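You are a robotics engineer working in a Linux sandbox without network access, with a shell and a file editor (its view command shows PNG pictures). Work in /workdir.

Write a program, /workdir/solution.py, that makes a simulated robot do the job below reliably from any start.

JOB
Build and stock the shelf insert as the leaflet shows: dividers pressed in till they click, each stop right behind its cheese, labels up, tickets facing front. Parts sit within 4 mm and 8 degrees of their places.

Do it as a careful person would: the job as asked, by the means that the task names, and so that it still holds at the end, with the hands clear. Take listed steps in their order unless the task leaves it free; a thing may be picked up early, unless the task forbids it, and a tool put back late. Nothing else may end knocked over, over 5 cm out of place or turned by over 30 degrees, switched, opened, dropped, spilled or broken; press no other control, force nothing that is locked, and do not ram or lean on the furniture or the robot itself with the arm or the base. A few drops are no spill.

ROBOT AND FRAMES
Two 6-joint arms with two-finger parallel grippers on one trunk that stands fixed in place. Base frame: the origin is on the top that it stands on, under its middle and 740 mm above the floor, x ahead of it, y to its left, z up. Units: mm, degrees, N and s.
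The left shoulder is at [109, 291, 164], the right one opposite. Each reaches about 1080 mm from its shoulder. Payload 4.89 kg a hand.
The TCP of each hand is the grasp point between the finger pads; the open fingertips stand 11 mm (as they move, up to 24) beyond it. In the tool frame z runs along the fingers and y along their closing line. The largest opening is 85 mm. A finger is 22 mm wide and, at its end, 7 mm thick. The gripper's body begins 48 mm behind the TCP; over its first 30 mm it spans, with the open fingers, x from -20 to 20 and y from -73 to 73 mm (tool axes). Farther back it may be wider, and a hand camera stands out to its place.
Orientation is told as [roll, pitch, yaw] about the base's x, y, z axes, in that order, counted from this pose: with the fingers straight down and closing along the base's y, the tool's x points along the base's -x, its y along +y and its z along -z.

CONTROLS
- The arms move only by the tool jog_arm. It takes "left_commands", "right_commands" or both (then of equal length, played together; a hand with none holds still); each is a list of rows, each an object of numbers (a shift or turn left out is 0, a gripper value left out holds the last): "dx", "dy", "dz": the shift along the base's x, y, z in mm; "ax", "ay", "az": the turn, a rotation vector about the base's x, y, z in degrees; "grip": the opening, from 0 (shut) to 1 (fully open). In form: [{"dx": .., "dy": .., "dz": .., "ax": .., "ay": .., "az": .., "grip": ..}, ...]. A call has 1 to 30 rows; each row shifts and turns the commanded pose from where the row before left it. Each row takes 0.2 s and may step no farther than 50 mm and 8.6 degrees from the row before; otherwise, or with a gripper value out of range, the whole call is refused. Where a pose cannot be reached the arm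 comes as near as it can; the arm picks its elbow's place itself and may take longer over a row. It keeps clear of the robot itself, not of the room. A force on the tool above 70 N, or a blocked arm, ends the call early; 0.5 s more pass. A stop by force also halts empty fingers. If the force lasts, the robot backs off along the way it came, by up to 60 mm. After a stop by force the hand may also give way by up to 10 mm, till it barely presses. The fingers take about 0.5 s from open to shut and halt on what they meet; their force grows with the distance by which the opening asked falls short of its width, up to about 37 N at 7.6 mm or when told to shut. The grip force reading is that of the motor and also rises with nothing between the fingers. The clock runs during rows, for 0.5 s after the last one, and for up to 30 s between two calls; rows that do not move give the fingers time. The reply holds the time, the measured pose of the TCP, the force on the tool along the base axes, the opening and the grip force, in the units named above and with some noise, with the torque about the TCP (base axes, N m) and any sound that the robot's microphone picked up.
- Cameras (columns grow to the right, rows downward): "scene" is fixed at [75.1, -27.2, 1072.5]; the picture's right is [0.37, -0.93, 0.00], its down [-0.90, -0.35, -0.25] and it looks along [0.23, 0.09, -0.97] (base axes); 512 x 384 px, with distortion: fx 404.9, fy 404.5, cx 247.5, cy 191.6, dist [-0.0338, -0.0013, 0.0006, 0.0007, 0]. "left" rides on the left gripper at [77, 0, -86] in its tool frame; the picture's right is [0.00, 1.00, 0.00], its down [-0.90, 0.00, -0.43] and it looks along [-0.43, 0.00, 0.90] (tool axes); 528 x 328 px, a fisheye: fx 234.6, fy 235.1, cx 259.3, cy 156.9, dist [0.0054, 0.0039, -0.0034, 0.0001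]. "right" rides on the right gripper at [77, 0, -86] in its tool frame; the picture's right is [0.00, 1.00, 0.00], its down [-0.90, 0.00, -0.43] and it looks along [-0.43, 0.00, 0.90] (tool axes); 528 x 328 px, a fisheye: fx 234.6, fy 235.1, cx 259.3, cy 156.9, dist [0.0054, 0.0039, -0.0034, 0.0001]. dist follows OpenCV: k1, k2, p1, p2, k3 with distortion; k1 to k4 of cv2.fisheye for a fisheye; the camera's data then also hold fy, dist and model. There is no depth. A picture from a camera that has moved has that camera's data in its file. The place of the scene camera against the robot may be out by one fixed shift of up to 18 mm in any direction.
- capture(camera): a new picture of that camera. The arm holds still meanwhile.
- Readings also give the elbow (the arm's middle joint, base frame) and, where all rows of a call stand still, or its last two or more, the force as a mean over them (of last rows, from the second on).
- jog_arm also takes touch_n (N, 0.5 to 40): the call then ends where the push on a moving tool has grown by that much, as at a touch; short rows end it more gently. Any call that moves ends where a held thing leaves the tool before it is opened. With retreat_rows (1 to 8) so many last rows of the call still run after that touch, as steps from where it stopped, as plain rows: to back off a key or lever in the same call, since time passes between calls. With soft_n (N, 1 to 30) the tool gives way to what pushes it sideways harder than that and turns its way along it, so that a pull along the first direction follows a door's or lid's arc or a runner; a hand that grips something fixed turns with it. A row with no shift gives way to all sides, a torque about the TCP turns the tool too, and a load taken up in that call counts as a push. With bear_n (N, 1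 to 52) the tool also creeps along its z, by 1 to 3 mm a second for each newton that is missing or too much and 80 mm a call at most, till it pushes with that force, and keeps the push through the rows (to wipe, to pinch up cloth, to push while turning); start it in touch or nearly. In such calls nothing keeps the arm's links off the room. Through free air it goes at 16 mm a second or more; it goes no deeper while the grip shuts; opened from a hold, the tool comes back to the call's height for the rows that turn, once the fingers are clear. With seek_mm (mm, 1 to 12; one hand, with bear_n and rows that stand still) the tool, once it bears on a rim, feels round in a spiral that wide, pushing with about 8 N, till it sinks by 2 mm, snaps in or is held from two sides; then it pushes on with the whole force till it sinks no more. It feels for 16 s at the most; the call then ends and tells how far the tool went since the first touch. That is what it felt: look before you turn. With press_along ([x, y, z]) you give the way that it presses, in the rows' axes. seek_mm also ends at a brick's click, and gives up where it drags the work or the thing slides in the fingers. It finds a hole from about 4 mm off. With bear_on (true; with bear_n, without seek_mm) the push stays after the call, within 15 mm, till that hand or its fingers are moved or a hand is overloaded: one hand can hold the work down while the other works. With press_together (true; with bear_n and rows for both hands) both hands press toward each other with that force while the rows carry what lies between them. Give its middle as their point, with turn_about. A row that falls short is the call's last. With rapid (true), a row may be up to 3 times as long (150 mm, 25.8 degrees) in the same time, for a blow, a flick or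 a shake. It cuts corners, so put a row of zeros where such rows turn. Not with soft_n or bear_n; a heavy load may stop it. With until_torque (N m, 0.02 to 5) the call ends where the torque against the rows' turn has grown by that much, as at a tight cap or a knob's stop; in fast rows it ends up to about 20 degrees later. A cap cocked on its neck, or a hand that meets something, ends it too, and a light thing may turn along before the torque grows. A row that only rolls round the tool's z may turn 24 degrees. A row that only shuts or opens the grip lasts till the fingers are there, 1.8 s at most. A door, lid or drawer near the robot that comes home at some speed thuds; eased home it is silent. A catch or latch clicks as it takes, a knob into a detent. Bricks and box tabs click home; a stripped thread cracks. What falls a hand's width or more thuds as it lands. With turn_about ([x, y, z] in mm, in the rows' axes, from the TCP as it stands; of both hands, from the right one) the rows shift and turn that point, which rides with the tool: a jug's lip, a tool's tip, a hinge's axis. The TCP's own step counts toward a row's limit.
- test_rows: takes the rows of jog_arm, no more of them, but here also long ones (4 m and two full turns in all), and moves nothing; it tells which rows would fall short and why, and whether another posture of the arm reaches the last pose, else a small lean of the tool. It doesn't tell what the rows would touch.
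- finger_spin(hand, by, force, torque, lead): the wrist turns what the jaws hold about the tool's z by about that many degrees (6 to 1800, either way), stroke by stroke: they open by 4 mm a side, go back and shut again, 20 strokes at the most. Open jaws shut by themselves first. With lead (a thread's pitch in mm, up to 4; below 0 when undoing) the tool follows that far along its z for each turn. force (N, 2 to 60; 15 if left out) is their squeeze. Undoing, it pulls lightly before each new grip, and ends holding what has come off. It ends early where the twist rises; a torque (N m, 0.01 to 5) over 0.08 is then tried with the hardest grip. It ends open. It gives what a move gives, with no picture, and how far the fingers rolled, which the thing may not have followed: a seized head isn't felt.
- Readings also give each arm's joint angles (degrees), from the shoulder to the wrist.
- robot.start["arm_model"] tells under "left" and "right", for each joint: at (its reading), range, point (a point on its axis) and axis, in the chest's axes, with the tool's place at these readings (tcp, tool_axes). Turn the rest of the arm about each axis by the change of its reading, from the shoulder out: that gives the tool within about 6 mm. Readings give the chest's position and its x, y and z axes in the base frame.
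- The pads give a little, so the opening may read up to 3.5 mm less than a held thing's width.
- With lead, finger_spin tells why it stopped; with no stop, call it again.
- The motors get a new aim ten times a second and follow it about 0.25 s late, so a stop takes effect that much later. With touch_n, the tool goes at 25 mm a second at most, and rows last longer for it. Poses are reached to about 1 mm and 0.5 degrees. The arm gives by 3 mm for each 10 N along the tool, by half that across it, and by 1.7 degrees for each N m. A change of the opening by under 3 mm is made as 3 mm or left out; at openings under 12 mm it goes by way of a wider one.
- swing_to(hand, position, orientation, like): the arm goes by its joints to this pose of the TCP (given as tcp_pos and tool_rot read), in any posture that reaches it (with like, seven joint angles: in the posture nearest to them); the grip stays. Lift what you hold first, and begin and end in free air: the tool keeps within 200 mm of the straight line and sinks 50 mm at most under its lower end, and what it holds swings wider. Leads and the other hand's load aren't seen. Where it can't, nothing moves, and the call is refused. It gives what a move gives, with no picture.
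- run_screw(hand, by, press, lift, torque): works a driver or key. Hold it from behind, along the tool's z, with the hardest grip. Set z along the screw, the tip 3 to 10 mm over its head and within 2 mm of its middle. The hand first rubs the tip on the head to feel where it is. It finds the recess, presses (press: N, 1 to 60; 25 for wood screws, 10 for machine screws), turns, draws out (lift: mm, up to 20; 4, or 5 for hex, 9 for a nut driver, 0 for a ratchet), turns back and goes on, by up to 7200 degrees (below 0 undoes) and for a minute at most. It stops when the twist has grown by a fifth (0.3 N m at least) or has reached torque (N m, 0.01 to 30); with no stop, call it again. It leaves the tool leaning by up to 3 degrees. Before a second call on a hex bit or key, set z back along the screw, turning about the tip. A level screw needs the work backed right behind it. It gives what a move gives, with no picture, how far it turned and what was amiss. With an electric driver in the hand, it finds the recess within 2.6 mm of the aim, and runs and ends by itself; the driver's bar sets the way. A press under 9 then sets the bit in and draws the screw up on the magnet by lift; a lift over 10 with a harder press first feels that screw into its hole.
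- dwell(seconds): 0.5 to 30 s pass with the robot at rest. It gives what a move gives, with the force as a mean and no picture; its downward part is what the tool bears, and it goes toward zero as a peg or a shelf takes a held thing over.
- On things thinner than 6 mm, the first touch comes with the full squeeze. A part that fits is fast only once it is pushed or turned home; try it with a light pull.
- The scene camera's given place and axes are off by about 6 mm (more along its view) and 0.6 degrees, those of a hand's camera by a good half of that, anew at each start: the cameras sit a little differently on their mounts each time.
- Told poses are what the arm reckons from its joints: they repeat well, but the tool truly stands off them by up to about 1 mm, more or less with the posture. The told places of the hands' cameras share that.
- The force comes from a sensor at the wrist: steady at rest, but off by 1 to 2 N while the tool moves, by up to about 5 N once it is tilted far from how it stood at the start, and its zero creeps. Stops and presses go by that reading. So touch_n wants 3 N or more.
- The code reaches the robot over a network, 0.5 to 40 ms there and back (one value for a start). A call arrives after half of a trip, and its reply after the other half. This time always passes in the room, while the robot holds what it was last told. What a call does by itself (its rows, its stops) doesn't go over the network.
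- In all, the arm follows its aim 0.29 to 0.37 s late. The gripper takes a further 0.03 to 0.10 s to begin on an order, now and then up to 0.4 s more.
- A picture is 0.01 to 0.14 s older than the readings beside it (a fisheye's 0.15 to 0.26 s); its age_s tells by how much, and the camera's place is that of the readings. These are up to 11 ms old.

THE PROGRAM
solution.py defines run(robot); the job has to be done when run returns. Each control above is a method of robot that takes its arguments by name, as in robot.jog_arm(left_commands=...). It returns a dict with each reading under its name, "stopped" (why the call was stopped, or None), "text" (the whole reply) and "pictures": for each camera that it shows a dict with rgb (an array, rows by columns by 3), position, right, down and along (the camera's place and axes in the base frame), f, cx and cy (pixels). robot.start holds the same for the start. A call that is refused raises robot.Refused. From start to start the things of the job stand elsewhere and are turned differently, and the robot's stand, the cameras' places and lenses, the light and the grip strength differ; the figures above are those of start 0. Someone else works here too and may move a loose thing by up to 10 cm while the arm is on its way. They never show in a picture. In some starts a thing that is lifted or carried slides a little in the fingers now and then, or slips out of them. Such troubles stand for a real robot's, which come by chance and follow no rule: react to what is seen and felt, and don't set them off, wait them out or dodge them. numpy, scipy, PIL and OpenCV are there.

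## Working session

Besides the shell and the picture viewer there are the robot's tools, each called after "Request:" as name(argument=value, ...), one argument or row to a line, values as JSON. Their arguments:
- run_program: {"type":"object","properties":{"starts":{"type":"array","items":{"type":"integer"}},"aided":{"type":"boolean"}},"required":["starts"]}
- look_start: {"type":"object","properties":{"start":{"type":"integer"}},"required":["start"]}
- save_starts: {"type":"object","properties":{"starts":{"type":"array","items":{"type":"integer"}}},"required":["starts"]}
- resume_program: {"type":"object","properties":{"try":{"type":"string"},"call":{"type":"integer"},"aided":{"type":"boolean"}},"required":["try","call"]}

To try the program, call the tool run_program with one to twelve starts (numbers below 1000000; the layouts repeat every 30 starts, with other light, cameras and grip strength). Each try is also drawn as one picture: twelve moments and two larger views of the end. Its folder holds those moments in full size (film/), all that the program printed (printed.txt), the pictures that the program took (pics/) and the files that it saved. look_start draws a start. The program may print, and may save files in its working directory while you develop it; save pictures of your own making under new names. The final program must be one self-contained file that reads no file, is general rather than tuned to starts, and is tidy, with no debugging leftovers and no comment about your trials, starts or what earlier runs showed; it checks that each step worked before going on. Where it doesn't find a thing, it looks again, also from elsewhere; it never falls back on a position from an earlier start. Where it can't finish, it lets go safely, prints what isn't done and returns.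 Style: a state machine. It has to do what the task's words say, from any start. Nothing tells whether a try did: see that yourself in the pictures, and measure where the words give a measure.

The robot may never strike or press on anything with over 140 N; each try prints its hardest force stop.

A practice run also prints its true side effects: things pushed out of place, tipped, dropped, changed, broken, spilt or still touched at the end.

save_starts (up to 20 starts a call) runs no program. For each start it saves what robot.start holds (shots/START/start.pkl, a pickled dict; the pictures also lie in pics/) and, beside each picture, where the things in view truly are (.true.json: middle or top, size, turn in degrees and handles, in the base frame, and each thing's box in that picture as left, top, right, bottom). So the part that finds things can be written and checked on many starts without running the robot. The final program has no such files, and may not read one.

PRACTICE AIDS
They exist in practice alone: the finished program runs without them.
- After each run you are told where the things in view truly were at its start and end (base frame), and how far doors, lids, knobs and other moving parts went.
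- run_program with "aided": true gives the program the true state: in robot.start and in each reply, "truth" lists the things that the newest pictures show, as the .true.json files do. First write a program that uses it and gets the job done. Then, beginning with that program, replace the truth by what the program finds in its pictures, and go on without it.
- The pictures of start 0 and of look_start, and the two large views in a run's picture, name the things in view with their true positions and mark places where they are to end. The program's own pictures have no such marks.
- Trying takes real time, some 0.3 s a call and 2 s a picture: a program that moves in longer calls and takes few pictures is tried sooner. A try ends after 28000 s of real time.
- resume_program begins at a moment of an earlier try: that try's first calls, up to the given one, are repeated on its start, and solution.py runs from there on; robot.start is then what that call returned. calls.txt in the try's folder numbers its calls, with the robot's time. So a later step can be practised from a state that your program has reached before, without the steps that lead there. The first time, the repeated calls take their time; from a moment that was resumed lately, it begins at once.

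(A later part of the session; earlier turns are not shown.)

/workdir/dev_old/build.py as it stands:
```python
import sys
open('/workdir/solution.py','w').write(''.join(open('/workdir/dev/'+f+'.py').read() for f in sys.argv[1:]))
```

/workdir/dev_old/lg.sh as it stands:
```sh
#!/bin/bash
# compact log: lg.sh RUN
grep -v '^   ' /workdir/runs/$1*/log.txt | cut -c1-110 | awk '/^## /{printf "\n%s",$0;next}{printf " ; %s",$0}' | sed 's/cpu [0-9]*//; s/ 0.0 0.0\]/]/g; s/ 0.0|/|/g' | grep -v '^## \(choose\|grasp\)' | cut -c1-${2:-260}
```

```bash
cd /workdir; sed -n 1,330p dev/job.py
```

```text
# ---------------------------------------------------------------- the job

class State(enum.Enum):
    CLEAR = enum.auto()
    SURVEY = enum.auto()
    READ = enum.auto()
    CHOOSE = enum.auto()
    APPROACH = enum.auto()
    GRASP = enum.auto()
    CARRY = enum.auto()
    INSERT = enum.auto()
    SET_DOWN = enum.auto()
    CHECK = enum.auto()
    LOCATE = enum.auto()
    NUDGE = enum.auto()
    HAND_OVER = enum.auto()
    PUT_ASIDE = enum.auto()
    INSPECT = enum.auto()
    STOW = enum.auto()


class Stuck(Exception):
    """The job cannot go on."""


SURVEYS = ([pose(380, y, 350, 90) for y in (100, -70, -240, -410)],
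           [pose(330, -420, 350), pose(430, -250, 350), pose(300, -60, 350, -60), pose(380, 150, 350)])
MEETINGS = [pose(x, y, 230, yaw) for yaw in (0, -25, 25) for x, y in ((360, 0), (420, 0), (330, 80), (330, -80))]
HEADROOM, HOVER, DRAG, STEEPEST = 22.0, 70.0, 38.0, 52.0
GOOD_SHARE, GOOD_SUPPORT = 0.42, 0.1
MAX_TRIES, MAX_INSPECTIONS = 24, 4
SLOT_DEPTH = DECK_TOP - SLOT_FLOOR
SLOT_PECKS = [(0, 0), (0, 0), (0, -0.9), (0, 0.9), (1.4, 0), (-1.4, 0), (1.4, 0.9), (-1.4, -0.9), (1.4, -0.9),
              (-1.4, 0.9), (0, -1.7), (0, 1.7), (2.8, 0), (-2.8, 0), (4.2, 0), (-4.2, 0)]
LANE_PECKS = [(0, 0), (2, 0), (-2, 0), (0, 2), (0, -2), (4, 0), (-4, 0), (0, 0)]


class Job:
    def __init__(self, robot):
        self.robot = robot
        self.left, self.right = Arm(robot, "left"), Arm(robot, "right")
        self.arm, self.calibrated = self.right, set()
        self.deck = Thing("deck", deck_boxes())
        self.leaflet = Thing("leaflet", leaflet_boxes(), np.arange(-45, 46, 7.5))
        self.divider_rack = Thing("divider rack", [box(0, 0, 150, 150, 0, 16, "rack")], HALF_TURN)
        self.tag_rack = Thing("tag rack", [box(0, 0, 84, 210, 0, 17, "rack")])
        self.dividers, self.stops = [Divider() for _ in DIVIDER_SEATS], [Stop() for _ in STOP_SEATS]
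        self.tickets, self.cheeses = [Ticket(n) for n in CHEESE_LENGTH], [Cheese(n) for n in CHEESE_LENGTH]
        self.parts = self.dividers + self.stops + self.tickets + self.cheeses
        self.fixtures = [self.deck, self.divider_rack, self.tag_rack]
        for divider, seat in zip(self.dividers, DIVIDER_SEATS):
            divider.put(seat, self.divider_rack)
        for stop, seat in zip(self.stops, STOP_SEATS):
            stop.put(seat, self.tag_rack)
        self.views, self.tries, self.inspections = [], Counter(), 0
        self.part = self.grasp = None
        self.trail, self.unread = [], False

    def run(self):
        state = State.CLEAR
        try:
            while state is not None:
                state = getattr(self, "on_" + state.name.lower())()
        except (Stuck, self.robot.Refused) as trouble:
            print("Stopped:", trouble)
            self.let_go()
        missing = [part.name for part in self.parts if part.carrier is not self.deck]
        print("Not done: " + ", ".join(missing) if missing else "The shelf insert is built and stocked.")

    def let_go(self):
        """Puts down what the hand holds and takes the hand away."""
        with contextlib.suppress(Stuck, self.robot.Refused):
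            if self.part is not None and self.part.carrier is self.arm and self.holding():
                self.on_put_aside()
        with contextlib.suppress(self.robot.Refused):
            self.on_stow()

    def count_try(self):
        self.tries[self.part] += 1
        if self.tries[self.part] > MAX_TRIES:
            raise Stuck(f"the {self.part.name} could not be put in")

    # ----- what is where

    def assembly(self, thing):
        """A thing's boxes and those of what rides on it, in its own frame."""
        return thing.boxes + [b for p in self.parts if p.carrier is thing for b in moved(p.boxes, p.local)]

    def scene(self, *without):
        """The boxes of all known things but these and what rides on them."""
        return [b for t in (self.leaflet, *self.fixtures, *self.parts)
                if t not in without and t.carrier not in without for b in t.placed()]

    def refit(self, thing, views):
        """Corrects a thing's place and heading from pictures; tells whether it was there."""
        level = Pose(thing.pose.origin, EYE)
        match = fit(moved(self.assembly(thing), ~level @ thing.pose), level, views, self.scene(thing))
        there = match.share > GOOD_SHARE and match.count > 30
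        log("refit", thing.name, P(~level @ match.pose), round(match.share, 2), match.count)
        if there:
            thing.put(match.pose @ ~level @ thing.pose)
        return there

    def spot(self, thing, views, area=TABLE_TOP):
        """Searches pictures for a thing that stands on the table; tells whether it was found."""
        match = search(self.assembly(thing), thing.yaws, views, self.scene(thing), area)
        log("spot", thing.name, P(match.pose), round(match.share, 2), match.count)
        if match.share < GOOD_SHARE or match.count < 60:
            return False
        former_yaw = 0.0 if thing.pose is None else thing.pose.yaw
        turned = thing.yaws is HALF_TURN and abs(wrap(match.pose.yaw - former_yaw)) > 90
        thing.put(match.pose @ pose(yaw=180 * turned))
        return True

    def viewpoints(self, point, height, yaws=(-110, 0, 110), back=30.0):
        """Hand poses from which the camera sees a point from several sides."""
        above = Pose(vec(*point[:2], height), EYE)
        heading = self.arm.heading(*self.arm.polar(above)[:2])
        return [above @ pose(yaw=heading + yaw) @ pose(-back) for yaw in yaws]

    def tour(self, poses):
        return [self.arm.look() for hand in poses
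                if self.clearance(hand, MAX_OPENING) > 8 and self.arm.can_travel(hand) and self.arm.travel(hand)]

    def find(self, thing):
        """Looks for the deck or a rack round its last place, then over the whole table."""
        self.rise(250)
        centre = thing.pose.origin
        if self.spot(thing, self.tour(self.viewpoints(centre, 290)), (centre[:2] - 150, centre[:2] + 150)):
            return
        if not any(self.spot(thing, self.tour(poses)) for poses in SURVEYS):
            raise Stuck(f"the {thing.name} was not found")

    def verify(self, part, views):
        """Whether pictures show a part in its place in the deck."""
        match = fit(part.boxes, part.pose, views, self.scene(part), (0, 1, 2, 4, 5), spacing=1.5)
        log("verify", part.name, P(~part.pose @ match.pose), round(match.share, 2), match.count)
        return match.share > GOOD_SHARE and part.is_at(match.pose, part.pose)

    def lose(self, *places):
        """Gives the part up as lying somewhere along these places."""
        self.trail = list(places)
        self.part.put(None)
        return State.LOCATE

    def dropped(self):
        return self.lose(self.trail[0], self.arm.pose.origin)

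    # ----- the arms

    @property
    def other(self):
        return self.left if self.arm is self.right else self.right

    def arms_for(self, point):
        """Both arms, the handier one first."""
        return sorted((self.left, self.right),
                      key=lambda arm: abs(np.linalg.norm(point - arm.base) - 480) - 150 * (arm is self.arm))

    def use(self, arm):
        """Parks the other arm beside the table and brings this one over the deck."""
        if arm is not self.arm:
            self.rise()
            self.arm.park()
            self.arm = arm
            if not (arm.unpark() and arm.travel(self.deck.pose @ pose(z=300), MAX_OPENING)):
                raise Stuck(f"the {arm.side} arm cannot come to the deck")
        if arm not in self.calibrated:
            self.calibrate([])

    def calibrate(self, views):
        """Finds how the camera sits on the hand from views of the deck, high and low and from three sides."""
        side, deck = self.arm.sign * 90, self.deck
        if not views:
            views = self.tour([deck.pose @ pose(0, y, 320, -side) for y in (-side * 1.2, side * 1.6)])
            self.arm.camera.balance(views)
        views = views + self.tour([deck.pose @ pose(20, 0, 145, yaw) for yaw in (-side, 0, side)])
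        match = fit(self.assembly(deck), deck.pose, views, self.scene(deck), ON_TABLE, (12, 8, 5, 3, 2, 2), 3.0, True)
        log("calibrate", P(match.pose), match.share, self.arm.camera.mount)
        if match.share < GOOD_SHARE:
            raise Stuck(f"the {self.arm.side} camera does not show the deck clearly")
        deck.put(match.pose)
        self.calibrated.add(self.arm)

    def clearance(self, hand, opening):
        """The least distance from the hand to the table and to any thing but the part."""
        boxes = moved(hand_boxes(opening), hand)
        near = [b for b in self.scene(self.part, self.arm) if b.half.min() > 0.1
                and distance(hand.at(0, 0, 100)[None], [b])[0] < 250]
        return min(outline(boxes)[:, 2].min(), gap(boxes, [MAST, *near]))

    def over(self, hand):
        """The pose straight above at which the hand and its load clear all things."""
        load = hand_boxes(0) + [b for p in self.parts if p.carrier is self.arm for b in moved(p.boxes, p.local)]
        top = outline(self.scene(self.leaflet, self.arm), 20.0)[:, 2].max()
        return hand.shifted(UP * max(0.0, top + HEADROOM - outline(moved(load, hand))[:, 2].min()))

    def rise(self, height=0.0):
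        hand = self.over(self.arm.aim)
        hand = hand.shifted(UP * max(0.0, height - hand.origin[2]))
        if hand.origin[2] > self.arm.aim.origin[2] + 1:
            self.arm.move(hand)

    def can_go(self, hand, *further):
        return self.arm.can_travel(self.over(hand), hand, *further)

    def go(self, hand, opening=None):
        """Crosses the table above all things and comes down to a pose."""
        return self.arm.travel(self.over(hand), opening) and self.arm.move(hand)

    def hand_for(self, place):
        return place @ ~self.part.local

    def holding(self):
        return self.arm.opening > max(self.grasp.width - 4.5, 1.2)

    def take(self, arm, grasp):
        """Closes a hand on the part; tells whether the fingers halted at its width."""
        arm.grip(0 if grasp.width < 12 else grasp.width - 8)
        if max(grasp.width - 4.5, 1.2) < arm.opening < grasp.width + 2.5:
            self.part.put(self.part.squared(~arm.pose @ self.part.pose), arm)
            return True
        arm.grip(grasp.opening)
        return False

    def feel(self, place, start, end=-3.0):
        """Lowers the held part over a place from one height towards another; tells at which it came to rest."""
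        arm, above = self.arm, self.hand_for(place.shifted(start * UP))
        arm.move(arm.aim.shifted(UP * max(0.0, above.origin[2] - arm.aim.origin[2])), above)
        arm.move(self.hand_for(place.shifted(end * UP)), step=3.0, touch_n=5)
        log("at", P(~place @ self.part.pose))
        return (self.part.pose.origin - place.origin)[2]

    # ----- the states: getting to know the table

    def on_clear(self):
        for arm in (self.left, self.right):
            x, y, z = arm.aim.origin
            if not arm.move(Pose(vec(min(x, 450), y, max(z, 350)), arm.aim.axes), opening=MAX_OPENING):
                raise Stuck(f"the {arm.side} hand cannot rise")
        self.left.park()
        return State.SURVEY

    def on_survey(self):
        """Finds the deck, the leaflet, the racks and the cheeses."""
        wanted = [self.leaflet, *self.fixtures, *self.cheeses]
        for poses in SURVEYS:
            self.views += self.tour(poses)
            self.arm.camera.balance(self.views)
            if not self.calibrated and self.spot(self.deck, self.views):
                self.calibrate(self.views)
            wanted = [t for t in wanted if t.pose is None and not self.spot(t, self.views)]
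            if not wanted:
                return State.READ
        raise Stuck("not found: " + ", ".join(t.name for t in wanted))

    def on_read(self):
        """Takes the lanes' order from the leaflet's plan view, and tells the tickets apart by colour."""
        def drawn(order):
            patches = [decal(56, PLAN_Y + PLAN_PITCH * (i - 1), 16, 20, 0.5, c.name) for i, c in enumerate(order)]
            return tint(moved(patches, self.leaflet.pose @ SHEET), self.views, self.scene(self.leaflet))

        def racked(order):
            boxes = [b for t, seat in zip(order, TICKET_SEATS) for b in moved(t.boxes, self.tag_rack.pose @ seat)]
            return tint(boxes, self.views, self.scene())

        lanes = max(itertools.permutations(self.cheeses), key=drawn)
        for ticket, seat in zip(max(itertools.permutations(self.tickets), key=racked), TICKET_SEATS):
            ticket.put(seat, self.tag_rack)
        log("lanes", [c.name for c in lanes], np.sort([drawn(o) for o in itertools.permutations(self.cheeses)])[-2:])
        for divider, y in zip(self.dividers, DIVIDER_YS):
            divider.target = pose(DIVIDER_X, y, SLOT_FLOOR)
        for cheese, ticket, stop in zip(self.cheeses, self.tickets, self.stops):
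            y = LANE_YS[lanes.index(cheese)]
            stop_x = min(x for x in STOP_XS if x - 3 > LIP_BACK + cheese.size[0])
            stop.target, ticket.target = pose(stop_x, y, SLOT_FLOOR, -90), pose(TICKET_X, y, SLOT_FLOOR, -90)
            cheese.target = pose((LIP_BACK + stop_x - 3) / 2, y, DECK_TOP)
        return State.CHOOSE

    # ----- the states: putting a part in

    def on_choose(self):
        self.part = next((p for p in self.parts if p.carrier is not self.deck), None)
        return State.INSPECT if self.part is None else State.APPROACH

    def crowded(self):
        """Whether a cheese in the next lane leaves room for no more than the fingertips."""
        return self.part in self.cheeses and any(
            c.carrier is self.deck and abs(c.target.origin[1] - self.part.target.origin[1]) < 70 for c in self.cheeses)

    def plan(self):
        """Chooses the arm and the grasp that reach the part, clear of all else, with the fewest steps to follow."""
        part = self.part

        def effort(arm, grasp):
            hands = [place @ grasp.hand for place in (part.pose, self.deck.pose @ part.target)[:2 - bool(grasp.steps)]]
            return grasp.cost + hands[0].tilt / 15 + sum(abs(arm.polar(hand)[3]) for hand in hands) / 150

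        def depth(grasp):
            return part.size[2] + finger_reach(grasp.width) - grasp.hand.origin[2]

        for steps in range(4):
            grasps = [g for g in part.grasps(steps) if (part.pose @ g.hand).tilt < STEEPEST
                      and not (steps == 0 and self.crowded() and depth(g) > 11)]
            for arm in self.arms_for(part.pose.origin):
                for grasp in sorted(grasps, key=lambda g: effort(arm, g)):
                    hand = part.pose @ grasp.hand
                    if arm.within(hand) and self.clearance(hand @ pose(z=2), grasp.opening) > 1:
                        self.use(arm)
                        if self.can_go(hand @ pose(z=HOVER), hand, hand.shifted(90 * UP)):
                            log("plan", part.name, arm.side, P(hand), "steps", steps, "cost", grasp.cost, "width", grasp.width, P(grasp.hand))
                            return grasp
        return None

    def on_approach(self):
        """Hovers over the part and looks whether it still is where it was."""
        part, whole = self.part, self.part.carrier or self.part
        self.count_try()
        self.rise()
        self.grasp = self.plan()
        if self.grasp is None:
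            return State.NUDGE
        self.go(part.pose @ self.grasp.hand @ pose(z=HOVER), self.grasp.opening)
        for height in (HOVER, 36):
            before = part.pose
            self.arm.move(before @ self.grasp.hand @ pose(z=height), touch_n=10)
            if not self.refit(whole, [self.arm.look()]):
                if whole is part:
```

```bash
cd /workdir; sed -n 330,630p dev/job.py; cat dev/debug.py dev/lib.py dev/show.py dev/lg.sh dev/build.py dev/ed.py dev/views.py
```

```text
                if whole is part:
                    return self.lose(before.origin - 30, before.origin + 30)
                self.find(whole)
                return State.APPROACH
            if np.linalg.norm(part.pose.origin - before.origin) > 8:
                return State.APPROACH
        return State.GRASP

    def on_grasp(self):
        part, arm, grasp = self.part, self.arm, self.grasp
        hand, racked = part.pose @ grasp.hand, part.carrier is not None
        arm.move(hand @ pose(z=33), hand, touch_n=8)
        self.trail = [part.pose.at(*part.middle)]
        if np.linalg.norm(arm.pose.origin - hand.origin) > 4 or not self.take(arm, grasp):
            arm.move(hand @ pose(z=40))
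            return State.APPROACH if racked and self.tries[part] < 3 else self.lose(*self.trail)
        arm.move(arm.aim.shifted(15 * (part.pose.axes[:, 2] if grasp.steps == 0 else UP)))
        self.rise()
        if not self.holding():
            return self.dropped()
        if grasp.steps == 0:
            return State.CARRY
        return State.HAND_OVER if grasp.steps == 1 and isinstance(part, Plate) else State.PUT_ASIDE

    def on_carry(self):
        """Brings the part over its place, and looks at the deck and at how the part sits in the fingers."""
        part, arm = self.part, self.arm
        self.count_try()
        self.rise()
        if not isinstance(part, (Divider, Ticket)):
            part.put(min((part.local, part.local @ pose(yaw=180)),
                         key=lambda held: abs(arm.polar(self.deck.pose @ part.target @ ~held)[3])), arm)
        arrived = self.go(self.hand_for(self.deck.pose @ part.target @ pose(z=60 if isinstance(part, Plate) else 75)))
        if not self.holding():
            return self.dropped()
        if not arrived:
            return State.PUT_ASIDE
        view = arm.look()
        if not self.refit(self.deck, [view]):
            self.find(self.deck)
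            return State.CARRY
        if isinstance(part, Cheese):
            return State.SET_DOWN
        match = fit(part.boxes, part.pose, [view], self.scene(part), (1,), spacing=1.5)
        log("hold", P(~part.pose @ match.pose), round(match.share, 2), match.count)
        if match.share > GOOD_SHARE:
            part.put(~arm.pose @ match.pose, arm)
        return State.INSERT

    def on_insert(self):
        """Lowers a plate into its slot, trying round about if it lands on the rim; presses a divider till it clicks."""
        part, arm = self.part, self.arm
        slot, arm.clicks = self.deck.pose @ part.target, 0
        for attempt, (x, y) in enumerate(SLOT_PECKS):
            if attempt == 1:
                rim = self.deck.pose @ pose(7, 5 * isinstance(part, Divider), SLOT_DEPTH) @ part.target
                foot = self.feel(rim, 18, -8)
                part.put(part.local @ pose(z=-foot), arm)
            height = self.feel(slot @ pose(x, y), SLOT_DEPTH + (4 if attempt else 14))
            if not self.holding():
                return self.dropped()
            if height < SLOT_DEPTH - 3 or arm.clicks:
                break
        else:
            return State.CARRY
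        for force in (15, 30, 48) if isinstance(part, Divider) else ():
            if not arm.clicks:
                arm.press(force)
        arm.grip(15)
        part.put(part.target, self.deck)
        if isinstance(part, Divider) and not arm.clicks:
            return self.lose(slot.origin)
        return State.CHECK

    def on_set_down(self):
        """Lowers a cheese between lip and stop, trying round about if it lands on either."""
        part, arm = self.part, self.arm
        place, height = self.deck.pose @ part.target, 65.0
        for x, y in LANE_PECKS:
            height = self.feel(place @ pose(x, y), height + 4, 5 if self.crowded() else -2)
            if not self.holding():
                return self.dropped()
            if height < 6.5:
                break
        if height > 16:
            return State.PUT_ASIDE if self.tries[part] % 2 else State.CARRY
        arm.grip(self.grasp.width + 4)
        part.put(part.target, self.deck)
        return State.CHECK

    def on_check(self):
        part, arm = self.part, self.arm
        arm.move(arm.aim @ pose(z=35))
        self.rise()
        wrist = arm.polar(arm.aim)[3]
        views = self.tour(self.viewpoints(part.pose.origin, 130, (wrist - np.sign(wrist) * t for t in (45, 135)), 10))
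        self.refit(self.deck, views)
        return State.CHOOSE if self.verify(part, views) else self.lose(part.pose.origin)

    def on_inspect(self):
        """Looks the whole insert over from three sides, and goes back to a part that is not in its place."""
        self.inspections += 1
        self.rise(170)
        views = self.tour(self.viewpoints(self.deck.pose.origin, 170, back=0))
        if not self.refit(self.deck, views):
            self.find(self.deck)
        self.part = next((part for part in self.parts if not self.verify(part, views)), None)
        if self.part is None or self.inspections > MAX_INSPECTIONS:
            return State.STOW
        return self.lose(self.part.pose.origin)

    def on_stow(self):
        self.arm.move(self.arm.aim.shifted(UP * max(0.0, 300 - self.arm.aim.origin[2])))

    # ----- the states: getting back a part that has fallen or been moved

    def on_locate(self):
        """Looks for the part along its trail, then further afield, and closely at the likeliest spot."""
        part = self.part
        self.count_try()
        self.rise(240)
        self.arm.grip(MAX_OPENING)
        trail = np.linspace(self.trail[-1], self.trail[0], 4)
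        area = (trail.min(0)[:2] - 150, trail.max(0)[:2] + 150)
        tours = [[self.viewpoints(point, 240, [yaw])[0] for point, yaw in zip(trail, (-90, 0, 90, 0))], *SURVEYS]
        views, tried = [], []
        for poses in tours:
            views += self.tour(poses)
            for fixture in self.fixtures:
                self.refit(fixture, views)
            guesses = tumbled_guesses(part, [Evidence(view, part, self.scene()) for view in views], area) if views else []
            for guess in guesses[:12]:
                spot, top = guess.at(*part.middle), outline(moved(part.boxes, guess))[:, 2].max()
                if all(np.linalg.norm(spot - other) > 45 for other in tried):
                    log("guess", part.name, P(guess))
                    tried.append(spot)
                    self.use(self.arms_for(spot)[0])
                    height = max(top + 50, self.over(pose()).origin[2])
                    close = self.tour(self.viewpoints(spot, height, (-120, -40, 40, 120)))
                    if self.settle(close if len(close) > 1 else close + views, spot):
                        return State.CHOOSE if part.carrier is self.deck else State.APPROACH
                    self.rise(240)
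            area = TABLE_TOP
        raise Stuck(f"the {part.name} was not found")

    def settle(self, views, spot):
        """Takes the part's pose from close pictures of a spot; tells whether it is there."""
        part = self.part
        match, borne_out = locate(part, views, self.scene(), (spot[:2] - 60, spot[:2] + 60))
        log("located", part.name, P(match.pose), round(match.share, 2), match.count, "borne", round(borne_out, 2), "marks", round(part.marks(match, views, self.scene()), 3))
        if match.share < GOOD_SHARE or borne_out < GOOD_SUPPORT:
            return False
        self.unread = isinstance(part, Ticket) and part.marks(match, views, self.scene()) <= 0
        if part.is_at(match.pose, self.deck.pose @ part.target):
            part.put(part.target, self.deck)
        else:
            part.put(match.pose)
        return True

    def drags(self):
        """Poses of the shut hand on the part, each with a shift that brings it into the open; the best first."""
        part = self.part
        points = face_points(part.placed(), 4.0)[0]
        foot, top = points[:, 2].min(), points[:, 2].max()
        walls = [MAST] + [b for b in self.scene(part) if b.half.min() > 0.1 and outline([b])[:, 2].max() > foot + 3]

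        def room(shift):
            gaps = [distance(points + share * shift, walls) for share in (0.15, 0.3, 0.6, 1.0)]
            return np.minimum(gaps[-1], 30).mean() - 300 * max(np.mean(g == 0) for g in gaps)

        crest = points[points[:, 2] > top - 4].mean(0)
        spots = [part.pose.at(*part.middle), crest][::1 if abs(part.pose.axes[2, 1]) > 0.6 else -1]
        shifts = sorted((turn(angle) @ vec(DRAG, 0, 0) for angle in range(0, 360, 10)), key=room, reverse=True)
        for shift, spot, yaw in itertools.product(shifts[:6], spots, (0, 90, 180, 270)):
            tip = points[np.linalg.norm((points - spot)[:, :2], axis=1) < 12, 2].max()
            yield pose(*spot[:2], tip + finger_reach(0), bearing(shift) + yaw), shift

    def on_nudge(self):
        """Drags a part that leaves the fingers no room into the open, with the fingertips pressed on it."""
        for arm, (hand, shift) in itertools.product(self.arms_for(self.part.pose.origin), self.drags()):
            if arm.within(hand) and min(self.clearance(hand.shifted(s * shift), 0) for s in (0, 0.5, 1)) > 0.5:
                self.use(arm)
                if self.can_go(hand, hand.shifted(shift)):
                    log("drag", P(hand), shift)
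                    self.go(hand @ pose(z=20), 0)
                    arm.move(hand @ pose(z=-6), step=4.0, touch_n=4)
                    arm.move(arm.aim.shifted(shift), step=3.0, bear_n=5)
                    return self.lose(arm.pose.origin)
        raise Stuck(f"the {self.part.name} cannot be taken as it lies")

    def meeting(self, place, *lean):
        """The part's pose at a meeting place, with its top leaning to the free hand as far as the holding hand leans away."""
        part, sign = self.part, self.arm.sign
        hand = (~part.local).axes[:, 2]
        up, across = unit(hand + UP), sign * unit(hand - UP)
        return place @ pose(roll=-sign * sum(lean)) @ ~Pose(part.middle, np.c_[np.cross(across, up), across, up])

    def read_ticket(self, place):
        """Shows a ticket's hidden face to the other hand's camera, to learn which edge is its top."""
        part, giver, taker = self.part, self.arm, self.other
        if not giver.travel(self.hand_for(self.meeting(place, 30))):
            return
        eyes = [place @ pose(roll=giver.sign * 55) @ pose(z=70, yaw=yaw) for yaw in (0, 180)]
        eye = next((eye for eye in eyes if taker.can_travel(eye)), None)
        if eye is not None and taker.travel(eye, MAX_OPENING):
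            views = [taker.look()]
            ways = [part.about_middle(turn(0, pitch)) for pitch in (0, 180)]
            log("read", [part.marks(Match(part.pose @ way, 1, 0), views, []) for way in ways])
            way = max(ways, key=lambda w: part.marks(Match(part.pose @ w, 1.0, 0), views, []))
            part.put(part.local @ way, giver)
            self.unread = False
        taker.unpark()

    def on_hand_over(self):
        """Passes a plate to the other hand, which takes it by its faces at the top edge."""
        part, giver, taker = self.part, self.arm, self.other
        self.rise(MEETINGS[0].origin[2])
        taker.unpark()
        for place in MEETINGS:
            if not (self.holding() and giver.can_travel(self.hand_for(self.meeting(place)))):
                continue
            if self.unread:
                self.read_ticket(place)
            if self.unread or not giver.travel(self.hand_for(self.meeting(place))):
                continue
            target = self.deck.pose @ part.target
            grasps = sorted(part.second_grasps(~part.local, self.grasp.opening),
                            key=lambda g: g.cost + abs(taker.polar(target @ g.hand)[3]) / 150)
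            for grasp in grasps:
                hand = part.pose @ grasp.hand
                if taker.within(target @ grasp.hand) and taker.can_travel(hand @ pose(z=HOVER), hand):
                    return self.pass_over(grasp)
        taker.park()
        return State.PUT_ASIDE if self.holding() else self.dropped()

    def pass_over(self, grasp):
        part, giver, taker = self.part, self.arm, self.other
        hand = part.pose @ grasp.hand
        log("pass", P(giver.pose), P(hand), P(grasp.hand))
        taker.travel(hand @ pose(z=HOVER), grasp.opening + 6)
        taker.move(hand, touch_n=6)
        if np.linalg.norm(taker.pose.origin - hand.origin) > 4 or not self.take(taker, grasp):
            taker.move(hand @ pose(z=120))
            taker.park()
            giver.move(giver.aim)
            return State.PUT_ASIDE if self.holding() else self.dropped()
        giver.grip(self.grasp.opening + 4)
        giver.move(giver.aim @ pose(z=50))
        giver.grip(MAX_OPENING)
        views = [giver.look(), taker.look()]
        hands = [b for view in views for b in view.gripper]
        match = fit(part.boxes, part.pose, views, self.scene(part) + hands, (0, 1, 2, 4), spacing=1.5)
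        log("passed", P(~part.pose @ match.pose), round(match.share, 2), match.count)
        if match.share > GOOD_SHARE:
            part.put(part.squared(~taker.pose @ match.pose), taker)
        giver.move(giver.aim @ pose(z=80))
        giver.park()
        self.arm, self.grasp, self.trail = taker, grasp, [hand.origin]
        return State.CARRY

    def free_places(self):
        """Poses for the held part on the bare table, resting the way that its grasp is meant for."""
        part, scene = self.part, self.scene(self.arm)
        spots = np.array([vec(x, y, 30) for x in range(140, 520, 30) for y in range(-600, 420, 30)])
        room = np.minimum(distance(spots, [MAST, *scene]), distance(spots + 150 * UP, self.leaflet.placed()) - 100)
        reach = np.linalg.norm(spots - self.arm.base, axis=1)
        far = np.min([np.linalg.norm(spots - arm.base, axis=1) for arm in (self.left, self.right)], 0)
        merit = np.minimum(room, 130) - np.maximum(0, 340 - far) - 0.1 * np.abs(reach - 450)
        axes = swing(part.pose.axes @ self.grasp.rest, UP) @ part.pose.axes
        for spot, yaw in itertools.product(spots[np.argsort(-merit)[:12]], (0, 45, -45, 90, -90, 135, -135, 180)):
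            place = Pose(spot - turn(yaw) @ axes @ part.middle, turn(yaw) @ axes)
            yield place.shifted(-UP * outline(moved(part.boxes, place), 2.0)[:, 2].min())

    def on_put_aside(self):
        """Lays the part on the bare table, to take it anew from there."""
        part, arm = self.part, self.arm
        self.rise()
        place = next((p for p in self.free_places() if self.clearance(self.hand_for(p.shifted(8 * UP)), self.grasp.opening) > 2
                      and self.can_go(self.hand_for(p), self.hand_for(p) @ pose(z=HOVER))), None)
        if place is None:
            raise Stuck(f"there is no room to put the {part.name} down")
        log("aside", P(place), P(self.hand_for(place)))
        self.go(self.hand_for(place.shifted(25 * UP)))
        if not self.holding():
            return self.dropped()
        self.feel(place, 25, -6)
        arm.grip(self.grasp.opening)
        spot = part.pose.at(*part.middle)
        arm.move(arm.aim @ pose(z=HOVER))
        return self.lose(spot)


def run(robot):
    Job(robot).run()


# ---- development only
import pickle as _pk, time as _tm, re as _re
np.set_printoptions(precision=2, suppress=True, linewidth=200)
_LOG = open('log.txt', 'w'); _VIEWS = []; _CASES = []; _OPT = {}; _D = dict(count=None, job=None, rng=None, done=Counter())
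def log(*a): print(*a, file=_LOG, flush=True)
def P(p): return 'None' if p is None else '[%.1f %.1f %.1f|%.1f %.1f %.1f]' % (*p.origin, *Rotation.from_matrix(p.axes).as_euler('ZYX', degrees=True))
_jog = Arm.jog
def _jog2(self, rows, **o):
    job = _D['job']
    if _D['count'] is not None and job.part.carrier is self and not o and len(rows) <= 30:
        for i, row in enumerate(rows[:-2]):
            _D['count'] -= np.linalg.norm([row.get(k, 0) for k in ('dx', 'dy', 'dz')])
            if _D['count'] < 0:
                w = job.grasp.width; rows = [dict(r) for r in rows[:i + 3]] + [dict(STILL), dict(STILL), dict(STILL)]
                if _D['rng'].random() < _OPT.get('tumble', 0) and self.aim.origin[2] > 90:
                    t = _D['rng'].normal(size=3); t = t / np.linalg.norm(t) * 7.5
                    rows = rows[:i + 1] + [dict(zip(('ax', 'ay', 'az'), t.tolist()), dz=4.0) for _ in range(5)] + [dict(STILL) for _ in range(3)] + [dict(zip(('ax', 'ay', 'az'), (-t).tolist()), dz=4.0) for _ in range(5)] + [dict(STILL)] * 2
                    i += 5
                rows = rows[:30]; rows[i]['grip'] = min(1, (w + 25) / 85); rows[-2] = dict(rows[-2], grip=max(0, w - 8) / 85)
                _D['count'] = None; log('FORCED DROP', job.part.name)
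                _jog(self, rows); _jog(self, [STILL] * 3); return 'dropped'
    r = _jog(self, rows, **o); t = self.reply['text']
    extra = [l for l in t.split('\n') if not l.startswith(('left_', 'right_', 't:', 'chest', 'left joints', 'right joints', 'truth')) and l.strip()]
    log('   jog', self.side[0], len(rows), o or '', P(self.pose), 'w', self.opening, self.reading('grasp_force'), 'F', self.reading('wrist_force'), 't', self.reply['t'], ' / '.join(extra)[:330])
    if 'left the tool' in t: log('REAL SLIP', job.part.name)
    return r
Arm.jog = _jog2
_look = Arm.look
def _look2(self):
    v = _look(self); log('   look', len(_VIEWS), self.side[0]); v.index = len(_VIEWS)
    p = dict(v.picture); p['rgb'] = cv2.imencode('.png', np.ascontiguousarray(p['rgb']))[1] if _OPT.get('png') else cv2.imencode('.jpg', np.ascontiguousarray(p['rgb']), [1, 98, cv2.IMWRITE_JPEG_SAMPLING_FACTOR, cv2.IMWRITE_JPEG_SAMPLING_FACTOR_444])[1]
    _VIEWS.append(dict(pic=p, hand=self.side, pose=tuple(self.pose), opening=self.opening, cam=self.camera)); return v
Arm.look = _look2
def _flat(scene): return [(tuple(b.pose), b.half, b.colour) for b in scene]
_locate = locate
def locate(part, views, scene, area):
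    m, b = _locate(part, views, scene, area)
    _CASES.append(dict(kind='close', name=part.name, views=[v.index for v in views], scene=_flat(scene), area=area, pose=tuple(m.pose), share=m.share, borne=b)); log('case', len(_CASES) - 1, [v.index for v in views])
    return m, b
_tg = tumbled_guesses
def tumbled_guesses(part, evidence, area, **k):
    g = _tg(part, evidence, area, **k)
    if area[1][0] - area[0][0] > 130:
        _CASES.append(dict(kind='wide', name=part.name, views=[e.view.index for e in evidence], scene=_flat(_D['job'].scene()), area=area, pose=tuple(g[0])))
    return g
_take = Job.take
def _take2(self, arm, grasp):
    ok = _take(self, arm, grasp); log('take', ok, arm.opening)
    p = _OPT.get('drop', {}).get(type(self.part).__name__[0], 0)
    _D['count'] = None
    if ok and grasp.steps == 0 and not _D['done'][self.part]:
        _D['done'][self.part] += 1
        if _D['rng'].random() < p:
            _D['count'] = _D['rng'].uniform(10, 110 + np.linalg.norm(self.part.pose.origin - (self.deck.pose @ self.part.target).origin))
    return ok
Job.take = _take2
def _wrap(name):
    f = getattr(Job, name)
    def g(self):
        if _D['job'] is None: _D['job'] = self; _D['rng'] = np.random.default_rng([int(self.robot.start['pictures']['scene']['rgb'].sum()), _OPT.get('seed', 0)])
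        if name in ('on_insert', 'on_set_down', 'on_locate'): _D['count'] = None
        log('##', name[3:], self.part.name if self.part else '', 'cpu %.0f' % _tm.process_time()); return f(self)
    setattr(Job, name, g)
for _n in [n for n in dir(Job) if n.startswith('on_')]: _wrap(_n)
_run = run
def run(robot):
    try: _run(robot)
    finally:
        for v in _VIEWS: c = v.pop('cam'); v['mount'] = c.mount; v['wood'] = c.wood
        _pk.dump(_VIEWS, open('views.pkl', 'wb')); _pk.dump(_CASES, open('cases.pkl', 'wb'))
import os
os.environ['OMP_NUM_THREADS']='1'; os.environ['OPENBLAS_NUM_THREADS']='1'
import sys,glob,pickle,json,re,time
from PIL import Image
def log(*a): pass
def P(p): return 'None' if p is None else '[%.1f %.1f %.1f|%.1f %.1f %.1f]' % (*p.origin, *Rotation.from_matrix(p.axes).as_euler('ZYX', degrees=True))
for _f in ('vision','parts','arm','job'): exec(compile(open('/workdir/dev/'+_f+'.py').read(),'/workdir/dev/'+_f+'.py','exec'))
np.set_printoptions(precision=2,suppress=True,linewidth=200)
import warnings; warnings.filterwarnings('ignore')
def rundir(d): return d if d.startswith('/') else sorted(glob.glob('/workdir/runs/'+d+'*'),key=len)[0]
class Views:
    def __init__(s,d): s.S=pickle.load(open(rundir(d)+'/views.pkl','rb')); s.cams={}
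    def __len__(s): return len(s.S)
    def __getitem__(me,i):
        s=me.S[i]; c=me.cams.setdefault(s['hand'],Camera()); c.mount=s['mount']; c.wood=s['wood']
        p=dict(s['pic']); p['rgb']=cv2.imdecode(p['rgb'],1); hp=Pose(*s['pose'])
        v=View(p,c,moved(gripper_boxes(s['opening']),hp)); v.hand=hp; v.side=s['hand']; v.opening=s['opening']; v.index=i; return v
def mkpart(n): return Divider() if n=='divider' else Stop() if n=='stop' else Ticket(n.split()[0]) if 'ticket' in n else Cheese(n)
def cases(d):
    C=pickle.load(open(rundir(d)+'/cases.pkl','rb')); V=Views(d)
    for i,c in enumerate(C):
        c['scene']=[Box(Pose(*p),h,k) for p,h,k in c['scene']]; c['pose']=Pose(*c['pose']); c['V']=V; c['part']=mkpart(c['name']); c['id']=os.path.basename(rundir(d)).replace('_start','/')+':%d'%i
    return C
def crop(v,part,p,size=260,scene=(),text='',span=150):
    """picture round a part, with its outline drawn; the top edge / label in red"""
    m=p.at(*part.middle); c=v.project(m[None])[0]; r=span/2*v.picture['f']/np.linalg.norm(m-v.eye); s=size/(2*r)
    M=np.array([[s,0,size/2-s*c[0]],[0,s,size/2-s*c[1]]]); im=cv2.warpAffine(np.ascontiguousarray(v.picture['rgb']),M,(size,size),flags=cv2.INTER_CUBIC)
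    L=outline(part.boxes,2.5); W=p.origin+L@p.axes.T; ok=v.sees(W,moved(part.boxes,p))
    for q,l in zip(v.project(W[ok]),L[ok]):
        u=np.rint(s*(q-c)+size/2).astype(int)
        if 0<=u.min() and u.max()<size-1: im[u[1]:u[1]+2,u[0]:u[0]+1]=(255,0,0) if l[2]>part.size[2]-0.5 else (0,255,0)
    cv2.putText(im,text,(2,11),0,0.38,(255,255,0),1); return im
def sheet(ims,cols,out='/workdir/tmp/v.png'):
    ims=list(ims)
    while len(ims)%cols: ims.append(ims[0]*0)
    Image.fromarray(np.vstack([np.hstack(ims[i:i+cols]) for i in range(0,len(ims),cols)])).save(out)
from lib import *
# show.py RUN:case ... : overlays of locate cases ; RUN alone = all its close cases
ims=[]; size=int(os.environ.get('SZ',190))
for a in sys.argv[1:]:
    r,_,k=a.partition(':'); C=cases(r)
    for c in ([C[int(i)] for i in k.split(',')] if k else [c for c in C if c['kind']=='close']):
        row=[crop(c['V'][i],c['part'],c['pose'],size,text='%s %.2f %.2f'%(c['id'],c.get('share',0),c.get('borne',0)) if j==0 else '',span=c['part'].size.max()+45) for j,i in enumerate(c['views'][:4])]
        ims+=row+[row[0]*0]*(4-len(row))
sheet(ims,8)
#!/bin/bash
# compact log: lg.sh RUN [width] [from-pattern]
grep -v '^   ' /workdir/runs/$1*/log.txt | grep -v '^refit\|^take True' | cut -c1-130 | awk '/^## /{printf "\n%s",$0;next}{printf " ; %s",$0}' | sed 's/cpu [0-9]*//; s/ 0.0 0.0\]/]/g; s/ 0.0|/|/g' | grep -v '^## \(choose\|clear\|survey\|read\)' | cut -c4-${2:-260}; echo
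import sys,re
# build.py [debug] [drop=P] : dev build with logs (and forced test drops), or the clean final file
args=sys.argv[1:]
s=''.join(open('/workdir/dev/'+f+'.py').read() for f in ('vision','parts','arm','job'))
if 'debug' in args:
    s+=open('/workdir/dev/debug.py').read()
    for a in args:
        if '=' in a: s+='\n_OPT[%r]=%s'%tuple(a.split('=',1))
else:
    s=re.sub(r'(?m)^ *log\(.*\n','',s)
open('/workdir/solution.py','w').write(s+('' if s.endswith('\n') else '\n'))
class Ed:
    def __init__(s,f): s.f='/workdir/dev/'+f+'.py'; s.s=open(s.f).read()
    def rep(s,a,b):
        assert s.s.count(a)==1,(s.s.count(a),a); s.s=s.s.replace(a,b); s.save()
    def span(s,a,b,new):
        i=s.s.index(a); j=s.s.index(b,i) if b else len(s.s); s.s=s.s[:i]+new+s.s[j:]; s.save()
    def save(s): open(s.f,'w').write(s.s)
from lib import *
V=Views(sys.argv[1]); idx=eval(sys.argv[2]); sc=float(sys.argv[3]) if len(sys.argv)>3 else 1; cols=int(sys.argv[4]) if len(sys.argv)>4 else 3
cr=eval(sys.argv[5]) if len(sys.argv)>5 else (0,528,0,328)
ims=[]
for i in idx:
    im=cv2.resize(np.ascontiguousarray(V[i].picture['rgb'][cr[2]:cr[3],cr[0]:cr[1]]),None,fx=sc,fy=sc,interpolation=cv2.INTER_CUBIC); cv2.putText(im,str(i),(5,15),0,0.5,(255,255,0),1); ims.append(im)
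sheet(ims,cols)
```

View /workdir/start0/pics/000_scene.png

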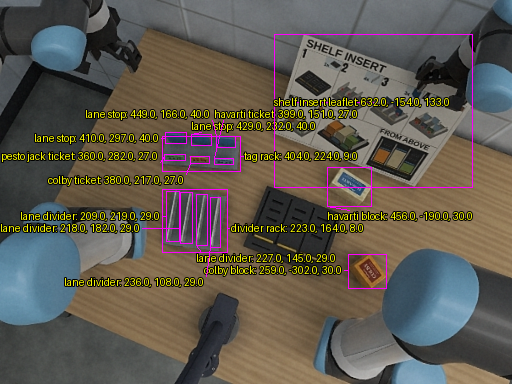

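```bash
cd /workdir; python3 dev/build.py debug
```

```text
(no output)
```

Request:
run_program(
  starts=[0,12,14,26],
)

```text
start 0: the program ran to its end; ended at 997 s after 679 calls; force stops 0; side effects: none; picture: runs/015_start0/film.png
truly, at the start (base frame, mm): lane stop middle [410.0, 297.0, 40.0], turned -73.0 degrees; colby ticket middle [380.0, 217.0, 27.0], turned -73.0 degrees; colby block middle [259.0, -302.0, 30.0], turned 56.0 degrees; lane stop middle [429.0, 232.0, 40.0], turned -73.0 degrees; havarti ticket middle [399.0, 151.0, 27.0], turned -73.0 degrees; havarti block middle [456.0, -190.0, 30.0], turned 78.0 degrees; lane stop middle [449.0, 166.0, 40.0], turned -73.0 degrees; pesto jack ticket middle [360.0, 282.0, 27.0], turned -73.0 degrees; lane divider middle [209.0, 219.0, 29.0], turned -76.0 degrees; lane divider middle [218.0, 182.0, 29.0], turned -76.0 degrees; lane divider middle [227.0, 145.0, 29.0], turned -76.0 degrees; lane divider middle [236.0, 108.0, 29.0], turned -76.0 degrees; shelf insert leaflet middle [632.0, -154.0, 133.0], turned -91.0 degrees; tag rack middle [404.0, 224.0, 9.0], turned -73.0 degrees; divider rack middle [223.0, 164.0, 8.0], turned -76.0 degrees
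truly, at the end (base frame, mm): lane stop middle [321.0, -27.0, 41.0], turned -91.0 degrees; colby ticket middle [219.0, -27.0, 28.0], turned -90.0 degrees; colby block middle [280.0, -28.0, 48.0], turned -1.0 degrees; lane stop middle [346.0, -91.0, 41.0], turned -90.0 degrees; havarti ticket middle [217.0, -90.0, 28.0], turned -90.0 degrees; havarti block middle [293.0, -91.0, 48.0], turned -1.0 degrees; lane stop middle [296.0, -154.0, 41.0], turned -90.0 degrees; pesto jack ticket middle [218.0, -155.0, 28.0], turned -90.0 degrees; pesto jack block middle [267.0, -156.0, 48.0], turned -1.0 degrees; lane divider middle [303.0, 5.0, 30.0], turned -90.0 degrees; lane divider middle [303.0, -59.0, 30.0], turned -90.0 degrees; lane divider middle [303.0, -123.0, 30.0], turned -90.0 degrees; lane divider middle [303.0, -187.0, 30.0], turned -90.0 degrees; shelf deck middle [292.0, -91.0, 13.0], turned -90.0 degrees; shelf insert leaflet middle [632.0, -154.0, 133.0], turned -91.0 degrees
Stopped: the stop cannot be taken as it lies
Not done: stop

start 12: the program ran to its end; ended at 800 s after 500 calls; force stops 0; side effects: none; picture: runs/015_start12/film.png
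truly, at the start (base frame, mm): lane stop middle [516.0, 275.0, 40.0], turned -104.0 degrees; colby ticket middle [450.0, 221.0, 27.0], turned -104.0 degrees; colby block middle [325.0, -264.0, 30.0], turned -87.0 degrees; lane stop middle [500.0, 209.0, 40.0], turned -104.0 degrees; havarti ticket middle [434.0, 155.0, 27.0], turned -104.0 degrees; havarti block middle [425.0, -374.0, 30.0], turned -107.0 degrees; lane stop middle [485.0, 142.0, 40.0], turned -104.0 degrees; pesto jack ticket middle [466.0, 287.0, 27.0], turned -104.0 degrees; pesto jack block middle [191.0, -310.0, 30.0], turned -47.0 degrees; lane divider middle [230.0, 238.0, 29.0], turned -85.0 degrees; lane divider middle [233.0, 200.0, 29.0], turned -85.0 degrees; lane divider middle [237.0, 163.0, 29.0], turned -85.0 degrees; lane divider middle [241.0, 125.0, 29.0], turned -85.0 degrees; shelf insert leaflet middle [675.0, -59.0, 133.0], turned -93.0 degrees; shelf deck middle [344.0, -40.0, 13.0], turned -90.0 degrees; tag rack middle [475.0, 215.0, 9.0], turned -104.0 degrees
truly, at the end (base frame, mm): lane stop middle [373.0, 23.0, 41.0], turned -90.0 degrees; colby ticket middle [270.0, 22.0, 28.0], turned -90.0 degrees; colby block middle [331.0, 21.0, 48.0], turned 1.0 degrees; lane stop middle [398.0, -41.0, 41.0], turned -90.0 degrees; havarti ticket middle [270.0, -41.0, 28.0], turned -90.0 degrees; havarti block middle [346.0, -43.0, 48.0], turned -179.0 degrees; lane stop middle [348.0, -105.0, 41.0], turned -90.0 degrees; pesto jack ticket middle [270.0, -106.0, 28.0], turned -90.0 degrees; pesto jack block middle [320.0, -106.0, 48.0], turned 0.0 degrees; lane divider middle [355.0, 55.0, 30.0], turned -90.0 degrees; lane divider middle [355.0, -9.0, 30.0], turned -90.0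 degrees; lane divider middle [355.0, -73.0, 30.0], turned -90.0 degrees; lane divider middle [355.0, -137.0, 30.0], turned -90.0 degrees; shelf deck middle [344.0, -41.0, 13.0], turned -90.0 degrees; divider rack middle [235.0, 185.0, 8.0], turned -85.0 degrees; shelf insert leaflet middle [675.0, -59.0, 133.0], turned -93.0 degrees
The shelf insert is built and stocked.

start 14: the program ran to its end; ended at 232 s after 126 calls; force stops 0; side effects: none; picture: runs/015_start14/film.png
truly, at the start (base frame, mm): lane stop middle [510.0, 225.0, 40.0], turned -69.0 degrees; colby ticket middle [486.0, 143.0, 27.0], turned -69.0 degrees; colby block middle [388.0, -465.0, 30.0], turned -102.0 degrees; lane stop middle [534.0, 162.0, 40.0], turned -69.0 degrees; havarti ticket middle [511.0, 80.0, 27.0], turned -69.0 degrees; havarti block middle [449.0, -340.0, 30.0], turned -169.0 degrees; lane stop middle [559.0, 99.0, 40.0], turned -69.0 degrees; pesto jack ticket middle [461.0, 206.0, 27.0], turned -69.0 degrees; pesto jack block middle [272.0, -424.0, 30.0], turned -140.0 degrees; lane divider middle [302.0, 193.0, 29.0], turned -85.0 degrees; lane divider middle [306.0, 155.0, 29.0], turned -85.0 degrees; lane divider middle [309.0, 118.0, 29.0], turned -85.0 degrees; lane divider middle [313.0, 80.0, 29.0], turned -85.0 degrees; shelf insert leaflet middle [642.0, -231.0, 133.0], turned -96.0 degrees; shelf deck middle [344.0, -140.0, 13.0], turned -90.0 degrees; tag rack middle [510.0, 153.0, 9.0], turned -69.0 degrees
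truly, at the end (base frame, mm): lane stop middle [510.0, 225.0, 40.0], turned -69.0 degrees; colby ticket middle [486.0, 143.0, 27.0], turned -69.0 degrees; colby block middle [388.0, -465.0, 30.0], turned -102.0 degrees; lane stop middle [534.0, 162.0, 40.0], turned -69.0 degrees; havarti ticket middle [511.0, 80.0, 27.0], turned -69.0 degrees; havarti block middle [449.0, -340.0, 30.0], turned -169.0 degrees; lane stop middle [559.0, 99.0, 40.0], turned -69.0 degrees; pesto jack ticket middle [461.0, 206.0, 27.0], turned -69.0 degrees; pesto jack block middle [272.0, -424.0, 30.0], turned -140.0 degrees; lane divider middle [302.0, 193.0, 29.0], turned -85.0 degrees; lane divider middle [306.0, 155.0, 29.0], turned -85.0 degrees; lane divider middle [309.0, 118.0, 29.0], turned -85.0 degrees; lane divider middle [356.0, -235.0, 30.0], turned -90.0 degrees; divider rack middle [307.0, 136.0, 8.0], turned -85.0 degrees; tag rack middle [510.0, 153.0, 9.0], turned -69.0 degrees; shelf deck middle [344.0, -139.0, 13.0], turned -90.0 degrees
Stopped: the divider cannot be taken as it lies
Not done: divider, divider, divider, divider, stop, stop, stop, pesto ticket, havarti ticket, colby ticket, pesto, havarti, colby

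start 26: the program ran to its end; ended at 220 s after 131 calls; force stops 0; side effects: none; picture: runs/015_start26/film.png
truly, at the start (base frame, mm): lane stop middle [532.0, 137.0, 40.0], turned -95.0 degrees; colby ticket middle [475.0, 74.0, 27.0], turned -95.0 degrees; colby block middle [492.0, -164.0, 30.0], turned 151.0 degrees; lane stop middle [527.0, 69.0, 40.0], turned -95.0 degrees; havarti ticket middle [469.0, 6.0, 27.0], turned -95.0 degrees; havarti block middle [438.0, -326.0, 30.0], turned -156.0 degrees; lane stop middle [521.0, 2.0, 40.0], turned -95.0 degrees; pesto jack ticket middle [480.0, 141.0, 27.0], turned -95.0 degrees; lane divider middle [228.0, 142.0, 29.0], turned -75.0 degrees; lane divider middle [237.0, 105.0, 29.0], turned -75.0 degrees; lane divider middle [247.0, 69.0, 29.0], turned -75.0 degrees; lane divider middle [257.0, 32.0, 29.0], turned -75.0 degrees; shelf insert leaflet middle [674.0, -221.0, 133.0], turned -87.0 degrees; tag rack middle [501.0, 72.0, 9.0], turned -95.0 degrees; shelf deck middle [344.0, -140.0, 13.0], turned -90.0 degrees; divider rack middle [242.0, 87.0, 8.0], turned -75.0 degrees
truly, at the end (base frame, mm): lane stop middle [532.0, 137.0, 40.0], turned -95.0 degrees; colby ticket middle [475.0, 74.0, 27.0], turned -95.0 degrees; colby block middle [492.0, -164.0, 30.0], turned 151.0 degrees; lane stop middle [527.0, 69.0, 40.0], turned -95.0 degrees; havarti ticket middle [469.0, 6.0, 27.0], turned -95.0 degrees; havarti block middle [438.0, -326.0, 30.0], turned -156.0 degrees; lane stop middle [521.0, 2.0, 40.0], turned -95.0 degrees; pesto jack ticket middle [480.0, 141.0, 27.0], turned -95.0 degrees; pesto jack block middle [178.0, -474.0, 30.0], turned 54.0 degrees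; lane divider middle [228.0, 142.0, 29.0], turned -75.0 degrees; lane divider middle [237.0, 105.0, 29.0], turned -75.0 degrees; lane divider middle [247.0, 69.0, 29.0], turned -75.0 degrees; lane divider middle [355.0, -236.0, 30.0], turned -90.0 degrees; tag rack middle [501.0, 72.0, 9.0], turned -95.0 degrees; divider rack middle [242.0, 87.0, 8.0], turned -75.0 degrees; shelf deck middle [344.0, -140.0, 13.0], turned -90.0 degrees
Stopped: the divider was not found
Not done: divider, divider, divider, divider, stop, stop, stop, pesto ticket, havarti ticket, colby ticket, pesto, havarti, colby
```

```bash
cd /workdir; dev/lg.sh 015_start14 330; dev/lg.sh 015_start26 330
```

```text
approach divider  ; plan divider right [313.5 80.7 51.9|5.3] steps 0 cost 0.0 width 4.7 [0.0 0.0 45.9|0.0]
grasp divider 
carry divider  ; hold [0.0 -0.6|0.0] 0.97 58
insert divider  ; at [0.9 0.5 11.1|0.4 -0.1 0.0] ; at [-0.6 -0.3 -0.2|-0.2 0.0 -0.1] ; at [-0.0 -0.5 10.1|-0.2 0.0 -0.1] ; at [-0.4 0.6 1.4|0.1 0.2 0.2]
check divider  ; verify divider [0.1 -1.3 4.2|-0.2 -0.9 0.0] 0.89 307
locate divider  ; guess divider [336.4 -178.7 7.0|-101.2 -5.2 91.8] ; case 1 [16, 17, 18, 19] ; located divider [305.6 -187.9 8.7|122.2 3.7 92.2] 0.0 0 borne 0.0 marks 0.0 ; guess divider [276.4 -125.9 4.5|93.9 0.0 90.0] ; case 2 [20, 21, 22, 23] ; located divider [293.4 -175.6 10.4|-119.2 -2.8 -92.1] 0.23 23 borne 0.0 marks 
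approach divider 
nudge divider 
stow divider 


approach divider  ; plan divider right [257.3 31.9 51.9|15.0] steps 0 cost 0.0 width 4.7 [0.0 0.0 45.9|0.0]
grasp divider 
carry divider  ; hold [0.0 -0.0|0.0] 0.96 63
insert divider  ; at [0.2 -0.1 11.1|-0.0 0.1 0.0] ; at [0.0 -0.0 -0.1|-0.0 0.1 0.0] ; at [-1.0 -0.4 0.7|-0.0 0.1 0.0]
check divider  ; verify divider [-0.5 -1.3 4.2|-0.1 -0.3 0.0] 0.72 342
locate divider  ; guess divider [332.8 -177.7 3.6|-112.5 1.4 89.5] ; case 1 [16, 17, 18, 19] ; located divider [295.7 -166.2 5.3|55.4 0.9 81.7] 0.0 0 borne 0.0 marks 0.0 ; guess divider [274.5 -125.3 4.5|93.9 0.0 90.0] ; case 2 [20, 21, 22, 23] ; located divider [312.7 -185.0 8.5|-79.7 2.9 88.3] 0.21 48 borne 0.0 marks 0.414 
stow divider 
```

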